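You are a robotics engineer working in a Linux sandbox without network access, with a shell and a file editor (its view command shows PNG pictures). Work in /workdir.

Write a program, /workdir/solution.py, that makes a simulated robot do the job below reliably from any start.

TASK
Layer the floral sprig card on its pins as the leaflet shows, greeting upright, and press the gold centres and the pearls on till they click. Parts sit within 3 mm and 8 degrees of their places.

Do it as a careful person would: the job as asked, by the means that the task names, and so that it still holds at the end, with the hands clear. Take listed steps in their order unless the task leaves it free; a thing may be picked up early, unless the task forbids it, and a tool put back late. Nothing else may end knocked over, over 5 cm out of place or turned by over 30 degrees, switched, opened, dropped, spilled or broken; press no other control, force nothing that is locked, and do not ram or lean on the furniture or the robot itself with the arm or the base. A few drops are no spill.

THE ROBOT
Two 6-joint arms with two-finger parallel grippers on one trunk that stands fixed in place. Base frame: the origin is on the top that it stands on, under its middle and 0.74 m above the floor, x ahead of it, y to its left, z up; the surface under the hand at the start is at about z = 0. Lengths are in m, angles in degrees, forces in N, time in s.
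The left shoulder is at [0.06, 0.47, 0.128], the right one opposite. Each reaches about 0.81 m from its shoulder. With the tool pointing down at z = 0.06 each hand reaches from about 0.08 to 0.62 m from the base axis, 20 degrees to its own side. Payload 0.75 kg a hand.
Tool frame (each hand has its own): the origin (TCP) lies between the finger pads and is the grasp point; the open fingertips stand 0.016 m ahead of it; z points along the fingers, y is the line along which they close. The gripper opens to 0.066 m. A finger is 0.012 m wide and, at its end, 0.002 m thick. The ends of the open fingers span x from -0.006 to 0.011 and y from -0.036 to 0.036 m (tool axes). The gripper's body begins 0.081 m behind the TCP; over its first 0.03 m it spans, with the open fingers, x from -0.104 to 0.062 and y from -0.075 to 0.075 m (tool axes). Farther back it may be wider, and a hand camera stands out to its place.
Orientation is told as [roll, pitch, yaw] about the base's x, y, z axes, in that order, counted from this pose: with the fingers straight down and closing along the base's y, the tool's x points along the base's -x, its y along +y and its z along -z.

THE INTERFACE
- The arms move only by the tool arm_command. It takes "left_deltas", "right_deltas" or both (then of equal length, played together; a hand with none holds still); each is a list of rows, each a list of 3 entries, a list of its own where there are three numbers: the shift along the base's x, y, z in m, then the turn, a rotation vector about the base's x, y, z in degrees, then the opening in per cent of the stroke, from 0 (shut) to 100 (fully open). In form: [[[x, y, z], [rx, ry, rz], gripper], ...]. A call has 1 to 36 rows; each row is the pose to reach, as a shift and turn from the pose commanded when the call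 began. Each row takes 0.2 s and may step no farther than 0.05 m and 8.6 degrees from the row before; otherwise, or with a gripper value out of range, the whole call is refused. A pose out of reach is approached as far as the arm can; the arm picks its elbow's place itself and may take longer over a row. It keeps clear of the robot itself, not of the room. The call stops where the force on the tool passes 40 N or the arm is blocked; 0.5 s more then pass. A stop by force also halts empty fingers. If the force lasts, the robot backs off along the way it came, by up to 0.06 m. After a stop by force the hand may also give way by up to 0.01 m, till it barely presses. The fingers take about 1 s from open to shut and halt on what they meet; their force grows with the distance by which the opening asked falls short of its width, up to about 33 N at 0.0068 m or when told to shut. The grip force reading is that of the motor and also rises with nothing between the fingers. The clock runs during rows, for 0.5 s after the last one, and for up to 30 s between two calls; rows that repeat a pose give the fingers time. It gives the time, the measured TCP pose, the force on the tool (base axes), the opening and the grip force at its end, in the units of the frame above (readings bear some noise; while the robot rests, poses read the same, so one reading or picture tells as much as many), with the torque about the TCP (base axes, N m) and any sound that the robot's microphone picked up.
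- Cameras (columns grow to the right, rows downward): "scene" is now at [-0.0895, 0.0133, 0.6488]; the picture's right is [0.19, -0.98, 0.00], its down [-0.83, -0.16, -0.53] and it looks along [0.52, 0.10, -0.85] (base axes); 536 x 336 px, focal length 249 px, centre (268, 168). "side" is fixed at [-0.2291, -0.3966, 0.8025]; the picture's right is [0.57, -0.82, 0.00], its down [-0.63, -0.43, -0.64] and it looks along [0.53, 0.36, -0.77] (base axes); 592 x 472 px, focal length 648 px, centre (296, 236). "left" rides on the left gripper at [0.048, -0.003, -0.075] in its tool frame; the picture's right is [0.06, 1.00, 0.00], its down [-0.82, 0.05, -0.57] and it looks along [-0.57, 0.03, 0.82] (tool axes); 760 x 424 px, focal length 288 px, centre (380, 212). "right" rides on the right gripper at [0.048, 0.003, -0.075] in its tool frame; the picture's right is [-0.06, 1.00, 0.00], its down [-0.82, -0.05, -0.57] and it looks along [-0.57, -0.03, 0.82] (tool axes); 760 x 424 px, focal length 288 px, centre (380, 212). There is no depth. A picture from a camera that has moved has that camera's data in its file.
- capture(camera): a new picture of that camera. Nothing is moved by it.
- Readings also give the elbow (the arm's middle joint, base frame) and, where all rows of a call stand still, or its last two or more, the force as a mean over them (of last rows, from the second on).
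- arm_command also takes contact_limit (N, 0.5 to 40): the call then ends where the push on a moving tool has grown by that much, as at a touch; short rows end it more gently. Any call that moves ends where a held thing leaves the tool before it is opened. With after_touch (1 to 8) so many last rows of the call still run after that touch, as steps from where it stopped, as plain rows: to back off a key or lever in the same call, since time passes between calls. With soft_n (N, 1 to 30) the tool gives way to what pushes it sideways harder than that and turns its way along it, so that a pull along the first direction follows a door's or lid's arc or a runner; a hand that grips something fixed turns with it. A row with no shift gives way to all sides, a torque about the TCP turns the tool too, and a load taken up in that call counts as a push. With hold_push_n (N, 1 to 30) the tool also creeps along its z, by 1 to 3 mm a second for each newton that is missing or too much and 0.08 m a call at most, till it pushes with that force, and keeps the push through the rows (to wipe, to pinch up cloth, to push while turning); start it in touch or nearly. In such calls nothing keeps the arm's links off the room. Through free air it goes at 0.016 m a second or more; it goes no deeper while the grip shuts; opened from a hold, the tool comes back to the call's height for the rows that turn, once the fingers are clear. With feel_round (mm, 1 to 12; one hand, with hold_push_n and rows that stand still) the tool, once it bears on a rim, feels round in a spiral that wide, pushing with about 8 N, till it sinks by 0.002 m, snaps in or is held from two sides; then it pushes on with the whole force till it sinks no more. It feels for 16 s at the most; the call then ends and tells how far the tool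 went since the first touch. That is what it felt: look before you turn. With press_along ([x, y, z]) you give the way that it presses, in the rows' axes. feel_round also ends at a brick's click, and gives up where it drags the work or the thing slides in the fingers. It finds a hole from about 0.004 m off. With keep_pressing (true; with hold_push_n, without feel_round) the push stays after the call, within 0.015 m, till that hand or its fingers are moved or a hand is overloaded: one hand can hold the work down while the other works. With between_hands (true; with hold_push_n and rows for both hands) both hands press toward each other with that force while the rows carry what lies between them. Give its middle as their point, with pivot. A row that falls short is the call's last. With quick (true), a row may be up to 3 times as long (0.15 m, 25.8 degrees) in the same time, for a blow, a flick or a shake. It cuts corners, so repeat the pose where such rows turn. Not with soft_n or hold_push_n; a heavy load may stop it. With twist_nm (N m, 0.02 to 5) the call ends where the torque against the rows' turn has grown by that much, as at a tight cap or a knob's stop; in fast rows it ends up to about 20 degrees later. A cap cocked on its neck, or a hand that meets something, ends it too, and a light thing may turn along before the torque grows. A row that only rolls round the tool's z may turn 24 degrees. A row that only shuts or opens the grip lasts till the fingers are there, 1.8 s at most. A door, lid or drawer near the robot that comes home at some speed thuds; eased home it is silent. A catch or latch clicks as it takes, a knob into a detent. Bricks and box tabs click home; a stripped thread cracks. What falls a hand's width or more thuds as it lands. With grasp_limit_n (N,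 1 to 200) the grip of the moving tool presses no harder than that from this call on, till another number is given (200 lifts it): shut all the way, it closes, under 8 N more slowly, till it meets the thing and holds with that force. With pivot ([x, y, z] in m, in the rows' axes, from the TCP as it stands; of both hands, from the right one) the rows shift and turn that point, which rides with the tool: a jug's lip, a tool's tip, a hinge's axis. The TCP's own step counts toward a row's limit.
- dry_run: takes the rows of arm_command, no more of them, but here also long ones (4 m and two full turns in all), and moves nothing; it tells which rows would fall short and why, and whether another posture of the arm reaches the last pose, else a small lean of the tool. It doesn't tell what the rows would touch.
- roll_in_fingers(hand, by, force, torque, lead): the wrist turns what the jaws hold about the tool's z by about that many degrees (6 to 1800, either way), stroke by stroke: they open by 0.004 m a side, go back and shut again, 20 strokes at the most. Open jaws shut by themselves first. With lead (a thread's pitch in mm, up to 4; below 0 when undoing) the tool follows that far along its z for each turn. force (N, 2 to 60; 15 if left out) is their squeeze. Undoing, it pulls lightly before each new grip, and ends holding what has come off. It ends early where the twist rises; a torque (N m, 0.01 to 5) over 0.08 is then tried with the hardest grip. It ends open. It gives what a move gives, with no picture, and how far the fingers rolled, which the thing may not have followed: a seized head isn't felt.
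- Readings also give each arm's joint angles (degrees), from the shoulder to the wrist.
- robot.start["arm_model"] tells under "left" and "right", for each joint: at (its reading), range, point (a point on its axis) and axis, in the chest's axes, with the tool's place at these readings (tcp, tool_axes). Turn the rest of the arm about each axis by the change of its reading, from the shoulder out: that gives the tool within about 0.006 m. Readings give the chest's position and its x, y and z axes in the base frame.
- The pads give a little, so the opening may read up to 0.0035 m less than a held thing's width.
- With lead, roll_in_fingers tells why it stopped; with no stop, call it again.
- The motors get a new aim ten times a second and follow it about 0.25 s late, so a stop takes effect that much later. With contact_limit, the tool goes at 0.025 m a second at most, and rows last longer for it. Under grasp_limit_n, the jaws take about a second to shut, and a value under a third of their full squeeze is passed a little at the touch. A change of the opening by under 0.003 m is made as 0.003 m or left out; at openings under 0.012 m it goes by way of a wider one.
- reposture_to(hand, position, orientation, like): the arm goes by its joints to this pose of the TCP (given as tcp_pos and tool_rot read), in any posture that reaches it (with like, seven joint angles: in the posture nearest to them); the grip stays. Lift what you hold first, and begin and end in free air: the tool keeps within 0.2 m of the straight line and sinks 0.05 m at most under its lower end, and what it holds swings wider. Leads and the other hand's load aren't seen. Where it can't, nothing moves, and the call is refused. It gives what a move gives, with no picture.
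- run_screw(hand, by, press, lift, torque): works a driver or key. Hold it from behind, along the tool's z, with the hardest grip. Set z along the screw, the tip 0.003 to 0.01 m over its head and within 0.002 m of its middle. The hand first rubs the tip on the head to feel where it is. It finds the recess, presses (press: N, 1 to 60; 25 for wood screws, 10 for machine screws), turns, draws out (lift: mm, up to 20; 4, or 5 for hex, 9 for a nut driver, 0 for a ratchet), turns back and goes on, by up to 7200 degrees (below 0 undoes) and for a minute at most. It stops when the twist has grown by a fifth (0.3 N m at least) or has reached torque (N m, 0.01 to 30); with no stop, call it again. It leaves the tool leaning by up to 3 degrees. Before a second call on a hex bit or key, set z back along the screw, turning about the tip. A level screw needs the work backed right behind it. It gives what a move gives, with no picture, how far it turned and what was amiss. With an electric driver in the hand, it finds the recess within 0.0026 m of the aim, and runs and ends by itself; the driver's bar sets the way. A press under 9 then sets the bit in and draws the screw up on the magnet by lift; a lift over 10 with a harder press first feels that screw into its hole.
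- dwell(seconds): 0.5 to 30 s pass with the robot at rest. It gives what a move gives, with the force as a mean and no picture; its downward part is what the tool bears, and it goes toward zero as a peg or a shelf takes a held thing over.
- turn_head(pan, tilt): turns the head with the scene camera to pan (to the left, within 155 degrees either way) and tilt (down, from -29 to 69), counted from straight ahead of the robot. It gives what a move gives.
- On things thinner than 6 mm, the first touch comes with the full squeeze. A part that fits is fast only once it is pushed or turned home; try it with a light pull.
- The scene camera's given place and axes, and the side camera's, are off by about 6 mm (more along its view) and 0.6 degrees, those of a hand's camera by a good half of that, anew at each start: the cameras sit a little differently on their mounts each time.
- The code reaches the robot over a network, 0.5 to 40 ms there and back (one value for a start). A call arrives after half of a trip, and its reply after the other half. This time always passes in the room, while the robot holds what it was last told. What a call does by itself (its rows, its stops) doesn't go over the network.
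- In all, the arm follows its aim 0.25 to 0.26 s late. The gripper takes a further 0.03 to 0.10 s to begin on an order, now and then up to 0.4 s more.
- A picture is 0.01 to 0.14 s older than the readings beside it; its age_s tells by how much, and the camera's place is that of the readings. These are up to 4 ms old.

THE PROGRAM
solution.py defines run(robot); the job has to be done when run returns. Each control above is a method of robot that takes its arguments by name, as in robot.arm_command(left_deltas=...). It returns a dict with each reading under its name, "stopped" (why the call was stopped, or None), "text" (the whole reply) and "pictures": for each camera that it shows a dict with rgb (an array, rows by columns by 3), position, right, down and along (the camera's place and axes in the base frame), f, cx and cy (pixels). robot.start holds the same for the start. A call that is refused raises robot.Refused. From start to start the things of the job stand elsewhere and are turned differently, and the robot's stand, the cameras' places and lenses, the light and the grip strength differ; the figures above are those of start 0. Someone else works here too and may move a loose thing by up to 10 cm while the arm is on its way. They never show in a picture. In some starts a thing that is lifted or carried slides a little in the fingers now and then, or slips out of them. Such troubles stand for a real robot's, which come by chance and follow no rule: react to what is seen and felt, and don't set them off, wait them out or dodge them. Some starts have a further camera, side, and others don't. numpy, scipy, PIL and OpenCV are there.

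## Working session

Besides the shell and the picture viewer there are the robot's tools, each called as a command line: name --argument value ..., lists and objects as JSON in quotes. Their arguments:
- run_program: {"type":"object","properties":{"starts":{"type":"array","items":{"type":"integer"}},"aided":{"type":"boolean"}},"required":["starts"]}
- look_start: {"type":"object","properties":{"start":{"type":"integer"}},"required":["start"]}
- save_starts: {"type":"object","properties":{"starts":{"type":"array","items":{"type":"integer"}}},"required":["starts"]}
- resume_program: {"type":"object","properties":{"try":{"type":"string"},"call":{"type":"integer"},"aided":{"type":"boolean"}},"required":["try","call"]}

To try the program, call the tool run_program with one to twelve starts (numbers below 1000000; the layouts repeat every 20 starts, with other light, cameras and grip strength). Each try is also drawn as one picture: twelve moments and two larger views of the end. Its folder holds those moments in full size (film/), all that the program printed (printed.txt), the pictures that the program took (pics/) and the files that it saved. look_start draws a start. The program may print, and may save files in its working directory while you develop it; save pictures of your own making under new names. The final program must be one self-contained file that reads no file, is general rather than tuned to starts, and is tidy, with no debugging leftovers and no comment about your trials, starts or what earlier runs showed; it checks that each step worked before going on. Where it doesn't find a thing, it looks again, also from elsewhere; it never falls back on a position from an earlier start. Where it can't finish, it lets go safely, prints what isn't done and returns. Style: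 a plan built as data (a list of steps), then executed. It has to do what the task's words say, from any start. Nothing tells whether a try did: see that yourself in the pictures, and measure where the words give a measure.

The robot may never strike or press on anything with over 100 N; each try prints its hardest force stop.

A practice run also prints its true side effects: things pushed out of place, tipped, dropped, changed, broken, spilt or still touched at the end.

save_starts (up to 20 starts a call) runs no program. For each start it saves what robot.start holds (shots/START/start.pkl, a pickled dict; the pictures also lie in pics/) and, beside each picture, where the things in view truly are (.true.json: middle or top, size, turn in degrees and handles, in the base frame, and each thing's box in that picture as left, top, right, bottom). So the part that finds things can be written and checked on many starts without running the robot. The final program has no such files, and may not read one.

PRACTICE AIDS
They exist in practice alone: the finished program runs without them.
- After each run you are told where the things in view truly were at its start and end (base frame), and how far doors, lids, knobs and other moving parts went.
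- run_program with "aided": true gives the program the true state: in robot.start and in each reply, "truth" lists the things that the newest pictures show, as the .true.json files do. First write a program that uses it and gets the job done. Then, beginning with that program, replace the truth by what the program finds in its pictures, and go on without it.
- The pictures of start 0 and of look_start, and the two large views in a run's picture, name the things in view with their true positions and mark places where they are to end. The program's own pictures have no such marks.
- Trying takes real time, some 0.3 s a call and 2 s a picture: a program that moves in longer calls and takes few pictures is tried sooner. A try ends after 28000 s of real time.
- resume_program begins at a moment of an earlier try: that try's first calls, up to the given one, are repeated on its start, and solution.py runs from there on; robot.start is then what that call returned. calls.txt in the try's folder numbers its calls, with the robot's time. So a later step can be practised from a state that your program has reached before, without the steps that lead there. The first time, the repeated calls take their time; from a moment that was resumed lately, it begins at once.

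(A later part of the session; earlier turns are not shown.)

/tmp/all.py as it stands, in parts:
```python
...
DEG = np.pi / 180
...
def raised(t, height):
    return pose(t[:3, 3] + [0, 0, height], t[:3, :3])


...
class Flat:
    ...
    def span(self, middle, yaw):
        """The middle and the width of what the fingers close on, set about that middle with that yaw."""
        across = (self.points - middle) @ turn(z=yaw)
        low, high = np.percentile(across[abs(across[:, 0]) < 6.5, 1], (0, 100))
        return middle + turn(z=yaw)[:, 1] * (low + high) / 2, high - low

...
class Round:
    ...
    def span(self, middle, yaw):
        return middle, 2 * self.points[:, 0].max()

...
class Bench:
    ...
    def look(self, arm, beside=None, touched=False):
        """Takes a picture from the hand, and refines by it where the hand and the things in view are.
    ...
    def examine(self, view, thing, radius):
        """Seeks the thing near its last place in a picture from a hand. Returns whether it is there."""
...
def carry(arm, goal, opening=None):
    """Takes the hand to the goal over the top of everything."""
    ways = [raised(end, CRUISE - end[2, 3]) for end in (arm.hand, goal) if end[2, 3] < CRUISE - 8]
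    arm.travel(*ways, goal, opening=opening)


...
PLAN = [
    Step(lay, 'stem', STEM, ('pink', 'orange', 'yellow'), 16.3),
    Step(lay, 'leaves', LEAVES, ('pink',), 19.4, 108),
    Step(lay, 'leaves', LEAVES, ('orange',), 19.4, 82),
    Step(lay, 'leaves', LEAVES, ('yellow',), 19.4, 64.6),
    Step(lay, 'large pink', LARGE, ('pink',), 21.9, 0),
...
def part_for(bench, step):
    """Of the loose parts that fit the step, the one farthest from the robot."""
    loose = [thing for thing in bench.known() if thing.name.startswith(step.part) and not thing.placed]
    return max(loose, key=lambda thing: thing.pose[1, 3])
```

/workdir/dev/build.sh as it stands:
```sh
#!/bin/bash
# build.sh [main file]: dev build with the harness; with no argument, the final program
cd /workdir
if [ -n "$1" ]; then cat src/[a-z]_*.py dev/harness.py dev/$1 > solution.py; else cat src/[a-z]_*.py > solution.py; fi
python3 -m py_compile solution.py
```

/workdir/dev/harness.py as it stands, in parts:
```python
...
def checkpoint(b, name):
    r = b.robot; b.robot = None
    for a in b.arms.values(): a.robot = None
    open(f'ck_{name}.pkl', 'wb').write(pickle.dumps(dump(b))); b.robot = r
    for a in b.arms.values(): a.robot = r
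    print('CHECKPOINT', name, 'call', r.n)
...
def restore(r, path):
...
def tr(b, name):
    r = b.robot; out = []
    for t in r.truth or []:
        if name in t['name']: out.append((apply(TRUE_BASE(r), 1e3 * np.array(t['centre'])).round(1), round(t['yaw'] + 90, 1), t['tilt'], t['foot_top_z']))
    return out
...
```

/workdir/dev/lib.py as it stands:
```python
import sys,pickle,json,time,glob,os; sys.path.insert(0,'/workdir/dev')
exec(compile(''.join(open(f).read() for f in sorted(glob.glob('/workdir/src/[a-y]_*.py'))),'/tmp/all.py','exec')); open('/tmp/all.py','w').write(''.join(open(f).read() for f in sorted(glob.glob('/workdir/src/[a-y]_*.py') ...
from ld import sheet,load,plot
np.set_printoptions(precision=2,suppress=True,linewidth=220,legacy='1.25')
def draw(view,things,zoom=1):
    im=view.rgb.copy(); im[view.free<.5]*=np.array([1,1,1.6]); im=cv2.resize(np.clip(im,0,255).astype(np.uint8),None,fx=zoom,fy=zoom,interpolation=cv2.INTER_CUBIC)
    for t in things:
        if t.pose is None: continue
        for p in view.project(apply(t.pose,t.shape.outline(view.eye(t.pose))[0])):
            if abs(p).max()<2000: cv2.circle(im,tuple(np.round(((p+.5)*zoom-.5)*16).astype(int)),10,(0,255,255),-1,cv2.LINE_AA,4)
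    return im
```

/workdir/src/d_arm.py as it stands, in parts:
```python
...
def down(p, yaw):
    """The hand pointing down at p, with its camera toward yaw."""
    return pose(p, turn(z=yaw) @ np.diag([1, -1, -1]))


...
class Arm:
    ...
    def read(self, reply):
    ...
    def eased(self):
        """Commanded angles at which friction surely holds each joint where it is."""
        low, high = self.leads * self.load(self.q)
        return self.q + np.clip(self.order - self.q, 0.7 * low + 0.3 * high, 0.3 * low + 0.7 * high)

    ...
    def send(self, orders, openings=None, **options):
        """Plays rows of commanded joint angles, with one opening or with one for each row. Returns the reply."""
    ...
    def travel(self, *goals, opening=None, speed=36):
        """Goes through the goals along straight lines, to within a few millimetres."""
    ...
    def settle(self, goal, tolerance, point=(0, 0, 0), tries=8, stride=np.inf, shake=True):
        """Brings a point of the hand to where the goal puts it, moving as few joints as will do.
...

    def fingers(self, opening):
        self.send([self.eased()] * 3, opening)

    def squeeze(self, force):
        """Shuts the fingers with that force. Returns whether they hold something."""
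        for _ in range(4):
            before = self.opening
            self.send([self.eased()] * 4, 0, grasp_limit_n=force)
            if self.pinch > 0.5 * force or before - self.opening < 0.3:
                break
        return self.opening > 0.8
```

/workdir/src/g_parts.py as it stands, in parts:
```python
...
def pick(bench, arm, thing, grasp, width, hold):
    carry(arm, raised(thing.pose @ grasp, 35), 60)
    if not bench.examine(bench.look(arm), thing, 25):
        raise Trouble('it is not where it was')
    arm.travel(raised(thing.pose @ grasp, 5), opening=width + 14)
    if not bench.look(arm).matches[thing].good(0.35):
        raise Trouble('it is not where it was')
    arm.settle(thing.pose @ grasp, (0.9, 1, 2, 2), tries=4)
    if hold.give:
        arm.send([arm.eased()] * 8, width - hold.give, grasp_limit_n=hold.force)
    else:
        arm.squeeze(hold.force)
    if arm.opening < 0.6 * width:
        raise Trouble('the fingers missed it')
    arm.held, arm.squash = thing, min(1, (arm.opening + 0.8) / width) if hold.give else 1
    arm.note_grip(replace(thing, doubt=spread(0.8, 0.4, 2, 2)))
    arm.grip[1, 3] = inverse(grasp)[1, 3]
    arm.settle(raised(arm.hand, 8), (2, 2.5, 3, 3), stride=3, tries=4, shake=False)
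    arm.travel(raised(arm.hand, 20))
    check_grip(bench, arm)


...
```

run_program --starts '[0]' --aided true

```text
start 0: the program ran to its end; ended at 262 s after 201 calls; force stops 0; side effects: sprig pink large is still touched; picture: runs/018_start0/film.png
truly, at the start (base frame, m): inked panel middle [0.198, 0.22, 0.024], turned -90.0 degrees; sprig stem middle [0.325, 0.223, 0.023], turned -90.0 degrees; leaf pair middle [0.343, -0.305, 0.022], turned -90.0 degrees; large pink blossom middle [0.255, -0.227, 0.026], turned -90.0 degrees; small pink blossom middle [0.167, -0.156, 0.025], turned -90.0 degrees; leaf pair middle [0.255, -0.305, 0.022], turned -90.0 degrees; large orange blossom middle [0.167, -0.227, 0.026], turned -90.0 degrees; small orange blossom middle [0.343, -0.156, 0.025], turned -90.0 degrees; leaf pair middle [0.167, -0.305, 0.022], turned -90.0 degrees; large yellow blossom middle [0.343, -0.227, 0.026], turned -90.0 degrees; small yellow blossom middle [0.255, -0.156, 0.025], turned -90.0 degrees; greeting banner middle [0.366, -0.01, 0.025], turned -90.0 degrees; gold flower centre middle [0.355, -0.097, 0.016], turned 70.0 degrees; gold flower centre middle [0.387, -0.114, 0.016], turned -179.0 degrees; gold flower centre middle [0.31, -0.01, 0.016], turned -90.0 degrees; white pearl middle [0.38, 0.124, 0.015], turned 123.0 degrees
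truly, at the end (base frame, m): inked panel middle [0.207, -0.009, 0.015], turned -90.0 degrees; sprig stem middle [0.208, -0.009, 0.018], turned -90.0 degrees; leaf pair middle [0.213, 0.033, 0.02], turned -162.0 degrees; large pink blossom middle [0.255, -0.227, 0.026], turned -90.0 degrees; small pink blossom middle [0.167, -0.156, 0.025], turned -90.0 degrees; leaf pair middle [0.228, -0.013, 0.02], turned 173.0 degrees; large orange blossom middle [0.167, -0.227, 0.026], turned -90.0 degrees; small orange blossom middle [0.343, -0.156, 0.025], turned -90.0 degrees; leaf pair middle [0.216, -0.056, 0.02], turned -26.0 degrees; large yellow blossom middle [0.343, -0.227, 0.026], turned -90.0 degrees; small yellow blossom middle [0.255, -0.156, 0.025], turned -90.0 degrees; greeting banner middle [0.366, -0.01, 0.025], turned -90.0 degrees; gold flower centre middle [0.355, -0.097, 0.016], turned 70.0 degrees; gold flower centre middle [0.387, -0.114, 0.016], turned -179.0 degrees; gold flower centre middle [0.31, -0.01, 0.016], turned -90.0 degrees; white pearl middle [0.38, 0.124, 0.015], turned 123.0 degrees
 6. -1.  2.]
  look 49 call 187 r at [46.  8. 26.] innov [ 0.03  0.1  -0.12] hits 342 / 417 grip [-0.09  0.02 -1.87] is [46.41  8.07 28.22] [-1.3 -0.8 64.3] 68 98
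   sunk 7.800000000000001 off 0.4 depth 7.3
  settle True xy [0.4 0.3 0.3] z [-5.3 -2.5  0.5] rot [-0.   1.8  0.3] F [ 8. -2.  1.]
  look 50 call 190 r at [46.  8. 20.] innov [-0.05 -0.12 -0.32] hits 290 / 374 grip [-0.13  0.02 -1.85] is [46.08  8.14 22.02] [-1.9 -0.8 64.3] 67 98
   sunk 12.600000000000001 off 0.2 depth 13.5
  settle True xy [0.  0.8] z [6.  0.3] rot [-0.  -0.2 -0. ] F [-7.  2. -5.]
  look 51 call 195 r at [46.  7. 53.] innov [ 0.07  0.08 -0.1 ] hits 523 / 607
placed [ 0.08  0.07  0.52  1.24 -0.77 -0.36] Match(shown=96, hits=87)
truth [(array([-43.,   5.,  20.]), -72.0, 0, [0.019, 0.022]), (array([ 3., 20., 20.]), 263.0, 0, [0.019, 0.022]), (array([46.,  8., 20.]), 64.0, 0, [0.019, 0.022])]
CHECKPOINT 3 call 195
large pink right pick yaw -18.029476826205396 place yaw -18.0 lean 0.0
  look 52 call 197 r at [216.  50.  60.] innov [0.08 0.49 0.1 ] hits 1010 / 1200
  look 53 call 199 r at [216.  48.  31.] innov [-0.08 -0.01 -0.4 ] hits 690 / 910
  settle True xy [0.6 0.1] z [-6.   0.2] rot [0.3 0.3 0. ] F [ 0. -2.  3.]
   call 201 ['stopped in row 8 (right hand): the held thing left the tool; the commanded pose is now the measured one']
Traceback (most recent call last):
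  File "solution.py", line 1341, in run
    try: main(r)
         ~~~~^^^
  File "solution.py", line 1369, in main
    t = part_for(b, step); step.action(b, step, t); print('truth', tr(b, t.name.split()[0][:3] if t.name[0] == 'l' and t.name[1] == 'e' else t.name)); checkpoint(b, str(k))
                           ~~~~~~~~~~~^^^^^^^^^^^^
  File "solution.py", line 1225, in lay
    pick(bench, arm, thing, grasp, width, step.hold)
    ~~~~^^^^^^^^^^^^^^^^^^^^^^^^^^^^^^^^^^^^^^^^^^^^
  File "solution.py", line 1152, in pick
    arm.send([arm.eased()] * 8, width - hold.give, grasp_limit_n=hold.force)
    ~~~~~~~~^^^^^^^^^^^^^^^^^^^^^^^^^^^^^^^^^^^^^^^^^^^^^^^^^^^^^^^^^^^^^^^^
  File "solution.py", line 1311, in send
    q0 = a.q; o0 = a.order; out = _send(a, orders, *x, **k)
                                  ~~~~~^^^^^^^^^^^^^^^^^^^^
  File "solution.py", line 727, in send
    raise Trouble(f"the {self.side} arm was stopped: {reply['stopped']}")
<run_path>.Trouble: the right arm was stopped: stopped in row 8 (right hand): the held thing left the tool; the commanded pose is now the measured one

calls 201 pics 58 real 338
```

```bash
cd /workdir; cut -c1-210 runs/018_start0/printed.txt | head -130; python3 dev/show.py 018_start0 51 53 21 23
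```

```text
True [ 44.49  -5.95 -92.36]
True [ 43.04   3.42 -86.16]
  look 0 call 13 r at [ 26. -23.  93.] innov [  4.28 -11.46   3.29] hits 261 / 281
  look 1 call 15 r at [59.  0. 60.] innov [-0.35 -0.3  -0.12] hits 278 / 298
  look 2 call 17 r at [170.  42.  72.] innov [0.31 0.57 1.4 ] hits 415 / 436
  look 3 call 21 l at [-59.  -8.  59.] innov [ 2.07 -7.51 -1.04] hits 354 / 385
  look 4 call 23 l at [-45. -13. 125.] innov [ 0.6  -0.39 -0.34] hits 266 / 275
CHECKPOINT cal call 23
  look 5 call 25 l at [-197.  -29.  115.] innov [  1.25 -10.02   0.62] hits 123 / 124
  look 6 call 29 r at [-113.  -11.   86.] innov [ 0.22 -0.35 -0.42] hits 172 / 175
  look 7 call 31 r at [-153.  -11.   50.] innov [-0.21 -0.14  0.17] hits 132 / 133
  look 8 call 33 r at [-155.  -11.   32.] innov [-0.34 -0.18 -0.34] hits 102 / 116
  settle True xy [2.4 0.7 0.4] z [-4.8 -1.   0.3] rot [ 0.1 -0.2  0.6] F [ 2. -1.  0.]
CHECKPOINT took call 40
  look 9 call 43 l at [-45. -14. 124.] innov [0.07 0.09 0.27] hits 274 / 337 grip [ 0.75 -1.23 69.73] is [-4.09 -0.11 73.86] [  0.1 -20.3   0.8] 174 209
  settle True xy [1.7 1.1 0.5] z [-13.4  -5.3  -1.5] rot [ 0.2  0.6 -0.6] F [ 2. -0.  4.]
  look 10 call 46 l at [-45. -14. 125.] innov [0.19 0.02 0.27] hits 322 / 414 grip [ 1.51 -0.79 69.96] is [-4.59  0.89 62.01] [  0.8 -20.1   0.5] 190 230
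  settle True xy [1.5 2.  2.  0.7 0.7 0.1] z [-8.8  0.8  0.6 -2.  -1.   0. ] rot [ 0.3  0.9 -0.4] F [-0.  1.  0.]
  look 11 call 52 l at [-45. -14. 125.] innov [ 0.47 -0.07  0.21] hits 339 / 455 grip [ 1.14 -0.44 70.19] is [-3.85  1.17 54.19] [ -0.2 -21.1   0.4] 197 238
  settle True xy [0.6] z [-0.2] rot [ 0.4  1.  -0.3] F [-0.  1.  0.]
  look 12 call 53 l at [-45. -14. 125.] innov [ 0.08  0.02 -0.03] hits 348 / 457 grip [ 0.56 -0.24 70.12] is [-3.85  1.75 54.4 ] [ -0.2 -21.1   0.2] 203 240
  look 13 call 55 l at [-45. -14. 125.] innov [ 0.13  0.03 -0.05] hits 356 / 454 grip [ 0.42  0.14 70.08] is [-2.81 -0.15 47.27] [ -0.7 -21.7   0.8] 185 234
hole [ 0.21 -0.68 -4.2 ]
  settle True xy [0.7 0.7 0.1] z [-2.3 -1.5  0.2] rot [ 0.1  1.3 -0.6] F [ 3. -1. -0.]
  look 14 call 58 l at [-44. -14. 125.] innov [ 0.24 -0.   -0.09] hits 358 / 460 grip [ 0.22 -0.4  69.93] is [-2.69  0.54 44.38] [ -0.1 -21.9   0.6] 189 239
hole [ 0.37  0.11 -7.16]
CHECKPOINT thr call 58
  look 15 call 62 l at [-44. -14. 124.] innov [ 0.4  -0.21 -0.21] hits 325 / 414
[-0.93 -0.43 13.95] Match(shown=135, hits=135)
CHECKPOINT panel call 62
stem left pick yaw -179.90204719789884 place yaw 180.0 lean 0.0
  look 16 call 66 l at [-233.  134.   54.] innov [-3.89 -2.76 -0.63] hits 216 / 317
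  look 17 call 68 l at [-230.  138.   25.] innov [-0.43 -0.15  0.25] hits 241 / 297
  settle True xy [1.4 1.1 1.1 0.5] z [-5.7  1.3  0.2 -0.1] rot [ 0.6 -0.2 -0.2] F [3. 3. 0.]
  settle True xy [0.  0.8 0.7 0.4 0.6] z [ 8.   7.9  5.3  3.  -0.3] rot [-0.5  0.5 -0.1] F [ 7.  7. -4.]
  look 18 call 78 l at [-230.  137.   48.] innov [-0.16  0.05 -0.01] hits 218 / 284 grip [-0.37  0.03 -1.  ] is [-229.45  136.96   49.46] [ 0.5 -0.8  0.1] 170 179
  look 19 call 80 l at [ 1. 19. 42.] innov [-0.58  0.45 -0.17] hits 388 / 433 grip [-0.38  0.02 -0.92] is [ 1.67 19.21 43.03] [-0.6  0.2 -0.2] 166 179
  settle True xy [2.1 1.6 0.2 0.1] z [-5.   1.7 -2.5  0.3] rot [ 0.3 -0.7 -0.2] F [-9. -3.  1.]
  look 20 call 84 l at [ 2. 21. 37.] innov [-0.23  0.11  0.17] hits 387 / 428 grip [-0.39  0.03 -0.93] is [ 2.29 21.2  37.9 ] [-0.5  0.3  0.2] 166 179
  settle True xy [0.2] z [0.1] rot [ 0.6 -0.7 -0.2] F [-9. -3.  1.]
  settle True xy [0.2 0.2] z [-2.  -0.1] rot [ 0.6 -0.8 -0.2] F [-7. -2.  2.]
  look 21 call 87 l at [ 1. 21. 32.] innov [-0.1  -0.09 -0.1 ] hits 369 / 423 grip [-0.31  0.   -0.97] is [ 1.63 20.96 32.5 ] [-1.3  1.   0.1] 150 178
   sunk 3 off 0.4 depth 1.9
  settle True xy [0.4 0.7 0.1] z [-6.3 -1.8 -0.7] rot [ 1.3 -1.2 -0.2] F [-5. -1.  3.]
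  look 22 call 90 l at [ 2. 21. 26.] innov [-0.08  0.12 -0.2 ] hits 359 / 417 grip [-0.43 -0.01 -0.82] is [ 2.11 21.07 26.48] [-1.9  0.6  0.1] 147 177
   sunk 9.35 off 0.2 depth 8.0
  settle True xy [0.1 0.1 0.6] z [-6.7 -3.6  0.7] rot [ 2.2 -1.2 -0.2] F [-7. -1.  2.]
  look 23 call 93 l at [ 1. 21. 18.] innov [-0.04 -0.05  0.02] hits 317 / 409 grip [-0.37  0.09 -0.97] is [ 1.29 20.97 19.3 ] [-0.2  1.   0.2] 131 179
   sunk 15.7 off 0.7 depth 15.4
  settle True xy [0. 1.] z [6.  2.1] rot [-0.   0.4 -0. ] F [15.  4. -3.]
  look 24 call 98 l at [ 3. 22. 49.] innov [-0.12  0.05  0.11] hits 609 / 708
placed [-0.54 -0.01 -0.66  1.53 -0.28  0.11] Match(shown=184, hits=171)
truth [(array([-2.,  1., 18.]), 0.0, 0, [0.016, 0.019])]
CHECKPOINT 0 call 98
leaves 3 right pick yaw -0.05387096428599477 place yaw -72.00000000000001 lean 0.0
  look 25 call 102 r at [295. 133.  54.] innov [ 1.03  0.49 -0.51] hits 562 / 715
  look 26 call 104 r at [295. 135.  25.] innov [ 0.15  0.26 -0.18] hits 282 / 349
  settle False xy [0.6 1.3 0.6 1.2 1.3] z [-5.7  0.5  1.3  0.1 -0.1] rot [0.2 0.8 0. ] F [ 2. -1. -2.]
  settle True xy [0.  0.6 0.2] z [8.  5.3 2.5] rot [-0.3 -0.  -0.1] F [-3.  5. -4.]
  look 27 call 113 r at [296. 135.  46.] innov [-0.06  0.   -0.05] hits 296 / 361 grip [-0.87 -0.01 -1.65] is [294.88 134.63  47.49] [ 0.9 -0.3 -2.2] 89 100
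  look 28 call 115 r at [-42.   3.  40.] innov [ 0.71  0.1  -0.56] hits 439 / 509 grip [-0.83  0.02 -1.66] is [-42.27   3.61  41.85] [  0.4  -0.8 -75.3] 87 99
  settle True xy [2.  1.1 0.6 0.3] z [-3.8  2.2 -1.8  0.6] rot [0.4 0.7 0.1] F [-0. -0.  2.]
  look 29 call 119 r at [-43.   4.  36.] innov [-0.12 -0.11 -0.16] hits 436 / 513 grip [-0.84  0.01 -1.71] is [-43.79   5.2   37.24] [  0.2  -0.5 -72.2] 83 99
  settle True xy [0.3] z [0.8] rot [0.5 0.6 0.2] F [-0. -0.  2.]
  settle True xy [0.4] z [-0.6] rot [0.6 0.7 0.2] F [ 5. -1.  2.]
  look 30 call 121 r at [-43.   4.  32.] innov [0.03 0.14 0.36] hits 437 / 499 grip [-0.82 -0.01 -1.75] is [-43.26   4.9   33.48] [  0.4  -0.6 -72.3] 84 100
   sunk 3 off 0.3 depth 2.0
  settle True xy [0.3 0.2 0.6] z [-5.8 -4.1  0.3] rot [0.7 1.1 0.3] F [12. -4.  1.]
  look 31 call 124 r at [-42.   4.  26.] innov [-0.26  0.15  0.11] hits 393 / 477 grip [-0.79  0.01 -1.91] is [-42.73   4.88  27.72] [ -0.6  -1.1 -72.4] 71 100
   sunk 7.800000000000001 off 0.3 depth 7.8
  settle True xy [0.3 0.8 0.2 0.4] z [-4.8 -2.3  1.3  0.2] rot [ 1.3 -0.   0.5] F [-13.   4.  -3.]
  look 32 call 128 r at [-43.   4.  20.] innov [ 0.17  0.12 -0.49] hits 369 / 449 grip [-0.8   0.01 -1.98] is [-43.23   5.26  22.32] [ -0.3  -1.2 -72.5] 72 99
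   sunk 12.600000000000001 off 0.3 depth 13.2
  settle True xy [0.  1.5] z [ 6. -0.] rot [-0.1 -0.7 -0. ] F [-19.   7.  -1.]
  look 33 call 133 r at [-45.   4.  53.] innov [-0.34 -0.02  0.3 ] hits 543 / 638
placed [-0.18  0.17  0.04 -1.32  0.03 -0.32] Match(shown=96, hits=90)
truth [(array([-43.,   5.,  20.]), -72.0, 0, [0.019, 0.022]), (array([295.,  47.,  22.]), 0.0, 0, [0.021, 0.024]), (array([295., -41.,  22.]), 0.0, 0, [0.021, 0.024])]
CHECKPOINT 1 call 133
leaves 2 right pick yaw -0.05387096428599477 place yaw -98.00000000000001 lean 0.0
  look 34 call 135 r at [291.  46.  56.] innov [-0.81 -0.36  0.58] hits 789 / 1078
  look 35 call 137 r at [296.  47.  25.] innov [ 0.01 -0.4  -0.48] hits 380 / 474
  settle True xy [1.7 0.5] z [-5.4  0.1] rot [ 0.2 -0.1 -0.1] F [ 2. -1.  1.]
  settle True xy [0.  1.4 1.  0.4] z [8.  6.7 3.4 0.4] rot [-0.6 -0.6  0. ] F [-3.  4. -4.]
  look 36 call 145 r at [296.  45.  47.] innov [ 0.14  0.36 -0.05] hits 501 / 606 grip [-0.83  0.01 -2.02] is [295.52  44.72  48.88] [ 1.   0.4 -3.1] 89 99
  look 37 call 147 r at [ 2. 21. 40.] innov [-0.41 -0.36 -0.28] hits 457 / 515 grip [-0.81 -0.04 -2.01] is [ 1.96 21.73 41.85] [   0.3   -0.3 -102.3] 89 98
  settle True xy [0.7 1.3 0.4] z [-3.8  0.7  0.9] rot [ 0.6  0.8 -0. ] F [ 7. -3. -0.]
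  look 38 call 150 r at [ 2. 20. 35.] innov [0.04 0.16 0.13] hits 463 / 533 grip [-0.79 -0.06 -2.07] is [ 1.89 21.13 37.32] [  0.4  -0.6 -98.1] 85 98
  settle True xy [0.4] z [0.7] rot [0.8 0.6 0.1] F [ 7. -3. -0.]
  settle True xy [0.3 0.9] z [-1.8  0.9] rot [1.  0.9 0. ] F [ 8. -3.  2.]
  look 39 call 153 r at [ 3. 20. 29.] innov [-0.24  0.03 -0.14] hits 449 / 530 grip [-0.76 -0.05 -2.27] is [ 2.62 20.76 31.71] [  0.2  -1.1 -98. ] 74 97
   sunk 3 off 0.7 depth 3.8
  settle True xy [0.7 0.9 0.8 0.8 0.9] z [-4.  -1.6  1.5  1.5  1.2] rot [1.3 0.5 0.1] F [-3.  1. -8.]
  look 40 call 158 r at [ 3. 20. 24.] innov [-0.13 -0.04  0.07] hits 432 / 525 grip [-0.73 -0.04 -2.28] is [ 2.66 20.57 26.59] [  0.7  -1.2 -98.1] 70 98
   sunk 7.800000000000001 off 0.8 depth 8.9
  settle True xy [0.8 1.  0.8] z [-3.7 -1.5  0.7] rot [1.4 0.7 0.2] F [10. -3.  1.]
  look 41 call 161 r at [ 3. 20. 20.] innov [ 0.02  0.04 -0.32] hits 422 / 517 grip [-0.71 -0.01 -2.3 ] is [ 2.66 20.63 21.91] [ -0.2  -1.3 -98.1] 69 98
   sunk 12.600000000000001 off 0.8 depth 13.6
  settle True xy [0.  0.6] z [6.  1.8] rot [-0.2 -0.4  0.1] F [-9.  4. -5.]
  look 42 call 166 r at [ 3. 20. 51.] innov [-0.18  0.05  0.28] hits 688 / 808
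placed [ 0.56 -0.35  0.2  -0.64  0.31  0.6 ] Match(shown=96, hits=87)
truth [(array([-43.,   4.,  20.]), -72.0, 0, [0.019, 0.022]), (array([ 3., 20., 20.]), 263.0, 0, [0.019, 0.022]), (array([295., -41.,  22.]), 0.0, 0, [0.021, 0.024])]
CHECKPOINT 2 call 166
leaves 1 right pick yaw -0.05387096428599477 place yaw 64.6 lean 0.0
  look 43 call 168 r at [295. -42.  55.] innov [-0.6  -0.14  0.37] hits 638 / 937
  look 44 call 170 r at [295. -41.  25.] innov [ 0.54  0.07 -0.3 ] hits 290 / 393
  settle True xy [0.7 0.6] z [-5.1  0.1] rot [0.  0.5 0.1] F [-2.  1.  1.]
  settle True xy [0.  0.5 1.4 0.6] z [8.  5.5 3.  0.5] rot [-0.6 -0.9 -0. ] F [-1.  1. -7.]
  look 45 call 177 r at [296. -40.  47.] innov [ 0.29 -0.05 -0.1 ] hits 374 / 517 grip [-0.11  0.03 -1.69] is [295.46 -39.84  48.35] [ 1.   0.8 -0.5] 90 96
  look 46 call 179 r at [45. 10. 43.] innov [0.15 0.2  0.17] hits 403 / 480 grip [-0.06  0.02 -1.66] is [44.9  10.15 44.47] [-0.3 -0.5 57.3] 89 98
  settle True xy [2.  1.8 0.4] z [-6.5 -5.  -0.6] rot [0.2 0.5 1.4] F [ 3. -1.  2.]
  look 47 call 182 r at [46.  8. 37.] innov [-0.22 -0.15  0.02] hits 407 / 475 grip [-0.06  0.01 -1.72] is [45.51  8.39 38.66] [ 0.  -0.2 63.2] 85 98
  settle True xy [0.2] z [-0.7] rot [-0.1  0.4  1.4] F [ 3. -1.  2.]
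  settle True xy [0.5 1. ] z [-1.9  0.1] rot [-0.1  0.5  0.2] F [ 3. -1.  2.]
  look 48 call 185 r at [46.  8. 31.] innov [ 0.32 -0.24  0.3 ] hits 377 / 444 grip [-0.07  0.02 -1.76] is [45.52  8.42 32.71] [-0.9 -0.3 64.3] 75 98
   sunk 3 off 0.6 depth 2.8
  settle True xy [0.6 0.4] z [-5.  -0.5] rot [0.2 1.5 0.4] F [ 6. -1.  2.]
  look 49 call 187 r at [46.  8. 26.] innov [ 0.03  0.1  -0.12] hits 342 / 417 grip [-0.09  0.02 -1.87] is [46.41  8.07 28.22] [-1.3 -0.8 64.3] 68 98
   sunk 7.800000000000001 off 0.4 depth 7.3
  settle True xy [0.4 0.3 0.3] z [-5.3 -2.5  0.5] rot [-0.   1.8  0.3] F [ 8. -2.  1.]
  look 50 call 190 r at [46.  8. 20.] innov [-0.05 -0.12 -0.32] hits 290 / 374 grip [-0.13  0.02 -1.85] is [46.08  8.14 22.02] [-1.9 -0.8 64.3] 67 98
   sunk 12.600000000000001 off 0.2 depth 13.5
  settle True xy [0.  0.8] z [6.  0.3] rot [-0.  -0.2 -0. ] F [-7.  2. -5.]
  look 51 call 195 r at [46.  7. 53.] innov [ 0.07  0.08 -0.1 ] hits 523 / 607
placed [ 0.08  0.07  0.52  1.24 -0.77 -0.36] Match(shown=96, hits=87)
truth [(array([-43.,   5.,  20.]), -72.0, 0, [0.019, 0.022]), (array([ 3., 20., 20.]), 263.0, 0, [0.019, 0.022]), (array([46.,  8., 20.]), 64.0, 0, [0.019, 0.022])]
CHECKPOINT 3 call 195
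large pink right pick yaw -18.029476826205396 place yaw -18.0 lean 0.0
  look 52 call 197 r at [216.  50.  60.] innov [0.08 0.49 0.1 ] hits 1010 / 1200
  look 53 call 199 r at [216.  48.  31.] innov [-0.08 -0.01 -0.4 ] hits 690 / 910
  settle True xy [0.6 0.1] z [-6.   0.2] rot [0.3 0.3 0. ] F [ 0. -2.  3.]
```

View /workdir/v/s.png

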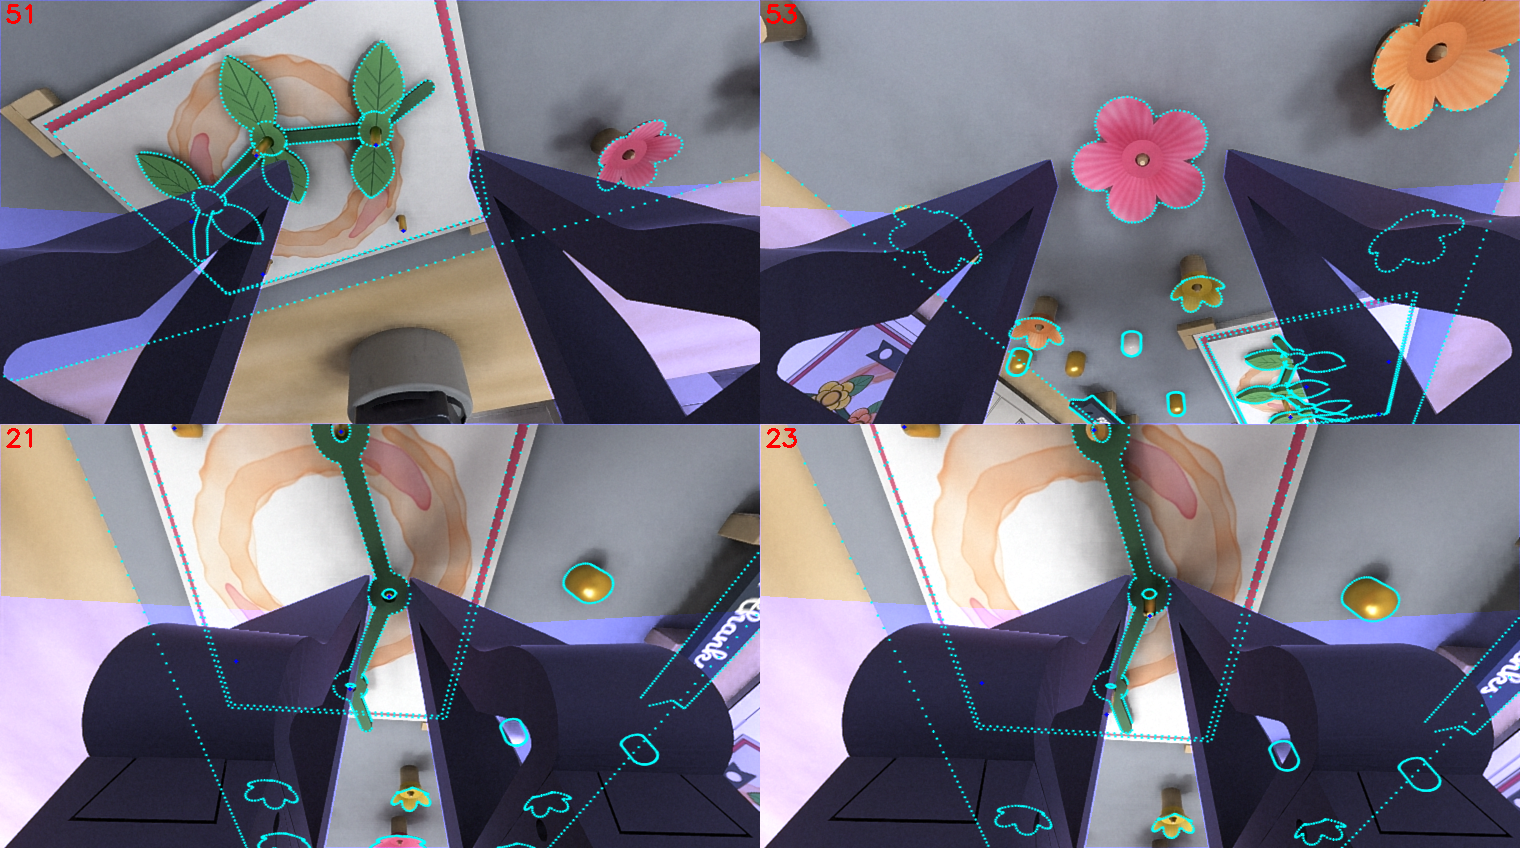

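```bash
cd /workdir; python3 - <<'E'
p='src/d_arm.py'; s=open(p).read()
a=s.index("    def fingers(self")
s=s[:a]+'''    def fingers(self, opening):
        self.send([self.eased()] * 3, opening)

    def squeeze(self, force, opening=0):
        """Shuts the fingers to that opening, but with no more than that force."""
        self.send([self.eased()])
        for _ in range(5):
            before = self.opening
            self.send([self.order] * 4, opening, grasp_limit_n=force)
            if before - self.opening < 0.3 or (self.pinch > 0.7 * force and not opening):
                break
'''
open(p,'w').write(s)
p='src/g_parts.py'; s=open(p).read()
s=s.replace('''    if hold.give:
        arm.send([arm.eased()] * 8, width - hold.give, grasp_limit_n=hold.force)
    else:
        arm.squeeze(hold.force)
''','''    arm.squeeze(hold.force, width - hold.give if hold.give else 0)
    print('   width', round(width, 1), 'opening', round(arm.opening, 1), 'pinch', arm.pinch)
''')
open(p,'w').write(s)
E
cat > dev/p4.py <<'E'
def main(r):
    b = restore(r, '/workdir/runs/018_start0/ck_3.pkl'); r.base = b.true_base
    for k, step in list(enumerate(PLAN))[4:]:
        t = part_for(b, step); step.action(b, step, t); print('truth', tr(b, t.name)); checkpoint(b, str(k))
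E
dev/build.sh p4.py
```

```text
(no output)
```

resume_program --try "018_start0" --call 195 --aided true

```text
start 0: the program ran to its end; ended at 263 s after 7 calls; force stops 0; side effects: sprig pink large is still touched; picture: runs/019_start0/film.png
truly, at the start (base frame, m): inked panel middle [0.198, 0.22, 0.024], turned -90.0 degrees; sprig stem middle [0.325, 0.223, 0.023], turned -90.0 degrees; leaf pair middle [0.343, -0.305, 0.022], turned -90.0 degrees; large pink blossom middle [0.255, -0.227, 0.026], turned -90.0 degrees; small pink blossom middle [0.167, -0.156, 0.025], turned -90.0 degrees; leaf pair middle [0.255, -0.305, 0.022], turned -90.0 degrees; large orange blossom middle [0.167, -0.227, 0.026], turned -90.0 degrees; small orange blossom middle [0.343, -0.156, 0.025], turned -90.0 degrees; leaf pair middle [0.167, -0.305, 0.022], turned -90.0 degrees; large yellow blossom middle [0.343, -0.227, 0.026], turned -90.0 degrees; small yellow blossom middle [0.255, -0.156, 0.025], turned -90.0 degrees; greeting banner middle [0.366, -0.01, 0.025], turned -90.0 degrees; gold flower centre middle [0.355, -0.097, 0.016], turned 70.0 degrees; gold flower centre middle [0.387, -0.114, 0.016], turned -179.0 degrees; gold flower centre middle [0.31, -0.01, 0.016], turned -90.0 degrees; white pearl middle [0.38, 0.124, 0.015], turned 123.0 degrees
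truly, at the end (base frame, m): inked panel middle [0.207, -0.009, 0.015], turned -90.0 degrees; sprig stem middle [0.208, -0.009, 0.018], turned -90.0 degrees; leaf pair middle [0.213, 0.033, 0.02], turned -162.0 degrees; large pink blossom middle [0.255, -0.227, 0.026], turned -90.0 degrees; small pink blossom middle [0.167, -0.156, 0.025], turned -90.0 degrees; leaf pair middle [0.228, -0.013, 0.02], turned 173.0 degrees; large orange blossom middle [0.167, -0.227, 0.026], turned -90.0 degrees; small orange blossom middle [0.343, -0.156, 0.025], turned -90.0 degrees; leaf pair middle [0.216, -0.056, 0.02], turned -26.0 degrees; large yellow blossom middle [0.343, -0.227, 0.026], turned -90.0 degrees; small yellow blossom middle [0.255, -0.156, 0.025], turned -90.0 degrees; greeting banner middle [0.366, -0.01, 0.025], turned -90.0 degrees; gold flower centre middle [0.355, -0.097, 0.016], turned 70.0 degrees; gold flower centre middle [0.387, -0.114, 0.016], turned -179.0 degrees; gold flower centre middle [0.31, -0.01, 0.016], turned -90.0 degrees; white pearl middle [0.38, 0.124, 0.015], turned 123.0 degrees
large pink right pick yaw -18.029476826205396 place yaw -18.0 lean 0.0
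  look 0 call 2 r at [217.  50.  60.] innov [-0.12  0.45  0.02] hits 982 / 1199
  look 1 call 4 r at [216.  48.  30.] innov [ 0.16 -0.08 -0.22] hits 705 / 915
  settle True xy [0.7 0.5] z [-5.9  0.6] rot [ 0.2  0.3 -0.1] F [-3.  2.  3.]
   call 7 ['stopped in row 4 (right hand): the held thing left the tool; the commanded pose is now the measured one']
Traceback (most recent call last):
  File "solution.py", line 1339, in run
    try: main(r)
         ~~~~^^^
  File "solution.py", line 1353, in main
    t = part_for(b, step); step.action(b, step, t); print('truth', tr(b, t.name)); checkpoint(b, str(k))
                           ~~~~~~~~~~~^^^^^^^^^^^^
  File "solution.py", line 1223, in lay
    pick(bench, arm, thing, grasp, width, step.hold)
    ~~~~^^^^^^^^^^^^^^^^^^^^^^^^^^^^^^^^^^^^^^^^^^^^
  File "solution.py", line 1151, in pick
    arm.squeeze(hold.force, width - hold.give if hold.give else 0)
    ~~~~~~~~~~~^^^^^^^^^^^^^^^^^^^^^^^^^^^^^^^^^^^^^^^^^^^^^^^^^^^
  File "solution.py", line 823, in squeeze
    self.send([self.order] * 4, opening, grasp_limit_n=force)
    ~~~~~~~~~^^^^^^^^^^^^^^^^^^^^^^^^^^^^^^^^^^^^^^^^^^^^^^^^
  File "solution.py", line 1309, in send
    q0 = a.q; o0 = a.order; out = _send(a, orders, *x, **k)
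                                  ~~~~~^^^^^^^^^^^^^^^^^^^^
  File "solution.py", line 727, in send
    raise Trouble(f"the {self.side} arm was stopped: {reply['stopped']}")
<run_path>.Trouble: the right arm was stopped: stopped in row 4 (right hand): the held thing left the tool; the commanded pose is now the measured one

calls 7 pics 2 real 10
```

```bash
cd /workdir; cut -c1-220 runs/014_start0/printed.txt | head -40; grep -E "width|call .*stop" runs/01[23]_start0/printed.txt | cut -c1-200; tail -3 runs/019_start0/calls.txt
```

```text
large orange -18.0 0 3 span 37.76805474312101
  width 27.3 6.6 [-0.32  0.06 -0.03]
   [([0.167, -0.227, 0.026], -89.0, 0, [0.021, 0.03])] [-0.93  4.68  0.41]
  lifted 26.9 5.3 [([0.165, -0.227, 0.046], -88.0, 4, [0.04, 0.052])] [-2.74  5.21  1.03] [-9.92 10.32  2.  ] Match(shown=59, hits=23)
small pink 0.0 0 3 span 32.3352704551075
  width 29.4 5.5 [-0.02 -0.23 -0.01]
   [([0.168, -0.155, 0.025], -90.0, 0, [0.021, 0.03])] [-4.82  0.    5.48]
  lifted 29.4 4.6 [([0.166, -0.156, 0.046], -90.0, 0, [0.042, 0.051])] [-5.07  0.01  5.86] [8.64 3.8  0.43] Match(shown=53, hits=47)
large pink -18.0 0 6 span 43.495289073197924
  width 36.0 2.2 [-0.08 -0.18 -0.2 ]
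   [([0.255, -0.227, 0.026], -90.0, 0, [0.021, 0.031])] [-6.91  0.    9.65]
  lifted 32.2 4.1 [([0.253, -0.228, 0.046], -91.0, 1, [0.041, 0.051])] [-7.67 -1.88 10.3 ] [33.21 14.74 -0.66] Match(shown=96, hits=58)
small yellow -18.0 0 3 span 23.86524807437081
  width 23.099999999999998 2.7 [-0.63 -0.77  1.23]
   [([0.254, -0.155, 0.026], -90.0, 1, [0.021, 0.03])] [-0.57  0.52  1.29]
  lifted 23.099999999999998 3.4 [([0.253, -0.155, 0.045], -90.0, 4, [0.04, 0.051])] [-0.88  0.44  1.26] [ 2.49  2.57 -0.68] Match(shown=48, hits=45)
large yellow 0.0 0 3 span 34.20558723158062
  width 32.5 2.1 [ 0.96 -0.38  0.35]
   [([0.344, -0.228, 0.026], -90.0, 0, [0.021, 0.031])] [-3.98  0.14  1.64]
  lifted 32.5 2.3 [([0.345, -0.227, 0.047], -86.0, 3, [0.041, 0.053])] [-5.39  0.73  3.32] [1.4  4.8  3.97] Match(shown=56, hits=49)
small orange -18.0 -3 2 span 27.234459567223162
  width 25.2 2.8 [ 0.77 -0.27  0.35]
   [([0.343, -0.156, 0.025], -90.0, 1, [0.021, 0.03])] [-1.51  0.38 -2.34]
  lifted 25.2 1.5 [([0.341, -0.153, 0.048], -94.0, 2, [0.043, 0.053])] [-3.15  0.71 -2.88] [-0.31  3.37 -4.28] Match(shown=51, hits=45)
calls 109 pics 24 real 147
runs/012_start0/printed.txt:width 34.7 5.2 [-0.55 -0.4   0.01]
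runs/012_start0/printed.txt:   call 43 ['stopped in row 2 (right hand): the held thing left the tool; the commanded pose is now the measured one']
200 260.4 s arm_command
201 261.1 s arm_command
202 263.1 s arm_command
```

```bash
cd /workdir; python3 dev/show.py 014_start0 1 3 9 11 5 7 17 19 raw=1 crop=270,70,490,240 z=1.7 cols=4
```

```text
(no output)
```

View /workdir/v/s.png

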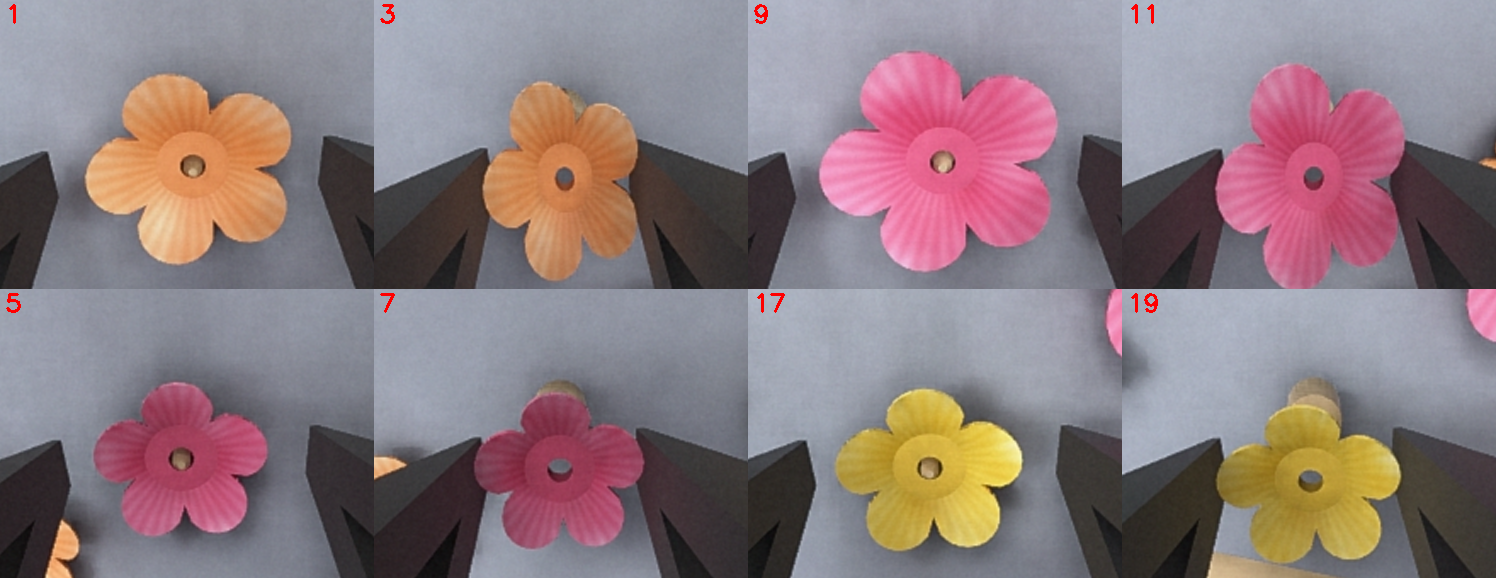

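```bash
cd /workdir; cat > dev/p5.py <<'E'
VERBOSE = False
def main(r):
    b = restore(r, '/workdir/runs/018_start0/ck_3.pkl'); r.base = b.true_base; a = b.arms['right']
    def S(*x, **k):
        try: a.send(*x, **k); return ''
        except Trouble as e: a.send([a.eased()]); return '!'
    for name, rel in (('large pink', -18), ('large pink', 0), ('small yellow', -18)):
        t = b.things[name]; mid, width = t.shape.span(np.array([0, 0, 3.5]), rel * DEG); grasp = down(mid, rel * DEG)
        carry(a, raised(t.pose @ grasp, 35), 60); b.examine(b.look(a), t, 25)
        a.travel(raised(t.pose @ grasp, 5), opening=width + 14); b.look(a)
        for force, give, ramped in ((200, 3.5, 1), (200, 5, 1), (4, 5, 0), (1, 99, 0), (2, 99, 0)):
            a.settle(t.pose @ grasp, (0.9, 1, 2, 2), tries=4); a.send([a.eased()])
            out = []
            ask = max(width - give, 0)
            if ramped: s = S([a.order] * 4, np.linspace(a.opening, ask, 5)[1:], grasp_limit_n=force)
            else: s = S([a.order] * 4, ask, grasp_limit_n=force)
            out.append(f'{width - a.opening:.1f}/{a.pinch}{s}')
            for _ in range(5):
                s = S([a.order] * 2); out.append(f'{width - a.opening:.1f}/{a.pinch}{s}')
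            b.look(a)
            print(name, rel, 'limit', force, 'give', give, '|', *out)
            S([a.eased()] * 4, width + 12)
E
dev/build.sh p5.py
```

```text
(no output)
```

resume_program --try "018_start0" --call 195 --aided true

```text
start 0: the program ran to its end; ended at 430 s after 168 calls; force stops 0; side effects: none; picture: runs/020_start0/film.png
truly, at the start (base frame, m): inked panel middle [0.198, 0.22, 0.024], turned -90.0 degrees; sprig stem middle [0.325, 0.223, 0.023], turned -90.0 degrees; leaf pair middle [0.343, -0.305, 0.022], turned -90.0 degrees; large pink blossom middle [0.255, -0.227, 0.026], turned -90.0 degrees; small pink blossom middle [0.167, -0.156, 0.025], turned -90.0 degrees; leaf pair middle [0.255, -0.305, 0.022], turned -90.0 degrees; large orange blossom middle [0.167, -0.227, 0.026], turned -90.0 degrees; small orange blossom middle [0.343, -0.156, 0.025], turned -90.0 degrees; leaf pair middle [0.167, -0.305, 0.022], turned -90.0 degrees; large yellow blossom middle [0.343, -0.227, 0.026], turned -90.0 degrees; small yellow blossom middle [0.255, -0.156, 0.025], turned -90.0 degrees; greeting banner middle [0.366, -0.01, 0.025], turned -90.0 degrees; gold flower centre middle [0.355, -0.097, 0.016], turned 70.0 degrees; gold flower centre middle [0.387, -0.114, 0.016], turned -179.0 degrees; gold flower centre middle [0.31, -0.01, 0.016], turned -90.0 degrees; white pearl middle [0.38, 0.124, 0.015], turned 123.0 degrees
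truly, at the end (base frame, m): inked panel middle [0.207, -0.009, 0.015], turned -90.0 degrees; sprig stem middle [0.208, -0.009, 0.018], turned -90.0 degrees; leaf pair middle [0.213, 0.033, 0.02], turned -162.0 degrees; large pink blossom middle [0.256, -0.227, 0.026], turned -92.0 degrees; small pink blossom middle [0.167, -0.156, 0.025], turned -90.0 degrees; leaf pair middle [0.228, -0.013, 0.02], turned 173.0 degrees; large orange blossom middle [0.167, -0.227, 0.026], turned -90.0 degrees; small orange blossom middle [0.343, -0.156, 0.025], turned -90.0 degrees; leaf pair middle [0.216, -0.056, 0.02], turned -26.0 degrees; large yellow blossom middle [0.343, -0.227, 0.026], turned -90.0 degrees; small yellow blossom middle [0.256, -0.156, 0.025], turned -91.0 degrees; greeting banner middle [0.366, -0.01, 0.025], turned -90.0 degrees; gold flower centre middle [0.355, -0.097, 0.016], turned 70.0 degrees; gold flower centre middle [0.31, -0.01, 0.016], turned -90.0 degrees; white pearl middle [0.38, 0.124, 0.015], turned 123.0 degrees; white pearl middle [0.31, -0.105, 0.015], turned -90.0 degrees
   call 8 ['stopped in row 2 (right hand): the held thing left the tool; the commanded pose is now the measured one']
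large pink -18 limit 200 give 3.5 | 3.2/0.9 3.6/0.6! 3.6/0.5 3.6/0.7 3.6/0.8 3.6/0.6
   call 17 ['stopped in row 4 (right hand): the held thing left the tool; the commanded pose is now the measured one']
large pink -18 limit 200 give 5 | 6.4/0.8! 6.4/0.7 6.4/1.1 6.8/1.4 6.8/1.3 6.8/1.0
   call 31 ['stopped in row 4 (right hand): the held thing left the tool; the commanded pose is now the measured one']
large pink -18 limit 4 give 5 | 5.0/0.8! 5.0/0.7 5.0/0.9 5.0/0.8 5.0/0.6 5.0/0.5
large pink -18 limit 1 give 99 | 0.8/1.1 0.8/0.5 1.9/0.6 1.5/1.4 1.5/0.3 1.5/1.4
large pink -18 limit 2 give 99 | 7.5/2.3 7.5/1.6 7.8/1.7 7.8/1.4 7.8/1.2 7.8/1.4
   call 69 ['stopped in row 1 (right hand): the held thing left the tool; the commanded pose is now the measured one']
large pink 0 limit 200 give 3.5 | 3.3/0.3 3.3/0.4! 3.3/0.4 3.3/0.7 3.3/0.5 3.3/0.6
large pink 0 limit 200 give 5 | 5.7/0.7 5.7/0.5 5.7/1.0 5.7/1.3 5.7/0.4 5.7/1.0
   call 88 ['stopped in row 4 (right hand): the held thing left the tool; the commanded pose is now the measured one']
large pink 0 limit 4 give 5 | 5.0/0.7! 5.0/1.3 5.0/0.3 5.0/1.1 5.0/1.1 5.0/0.3
large pink 0 limit 1 give 99 | 8.9/11.5 11.0/3.9 11.0/2.9 11.0/3.5 11.0/4.1 11.0/3.3
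large pink 0 limit 2 give 99 | 7.5/1.5 7.1/1.0 7.1/1.2 7.1/1.2 7.1/1.8 7.1/1.7
small yellow -18 limit 200 give 3.5 | 1.9/8.9 1.9/9.4 1.9/9.3 1.9/9.1 1.9/9.5 1.9/9.5
small yellow -18 limit 200 give 5 | 2.2/11.4 2.2/11.7 2.2/11.5 2.2/11.1 2.2/11.5 2.2/11.5
small yellow -18 limit 4 give 5 | 1.2/5.2 1.2/4.8 1.2/4.9 1.2/4.8 1.2/4.6 1.2/5.4
small yellow -18 limit 1 give 99 | 0.8/2.6 0.8/2.2 0.8/2.2 0.8/2.1 0.8/2.7 0.8/1.6
small yellow -18 limit 2 give 99 | 1.2/4.2 1.2/3.8 1.2/3.9 1.2/3.8 1.2/4.2 1.2/3.9
calls 168 pics 21 real 292
```

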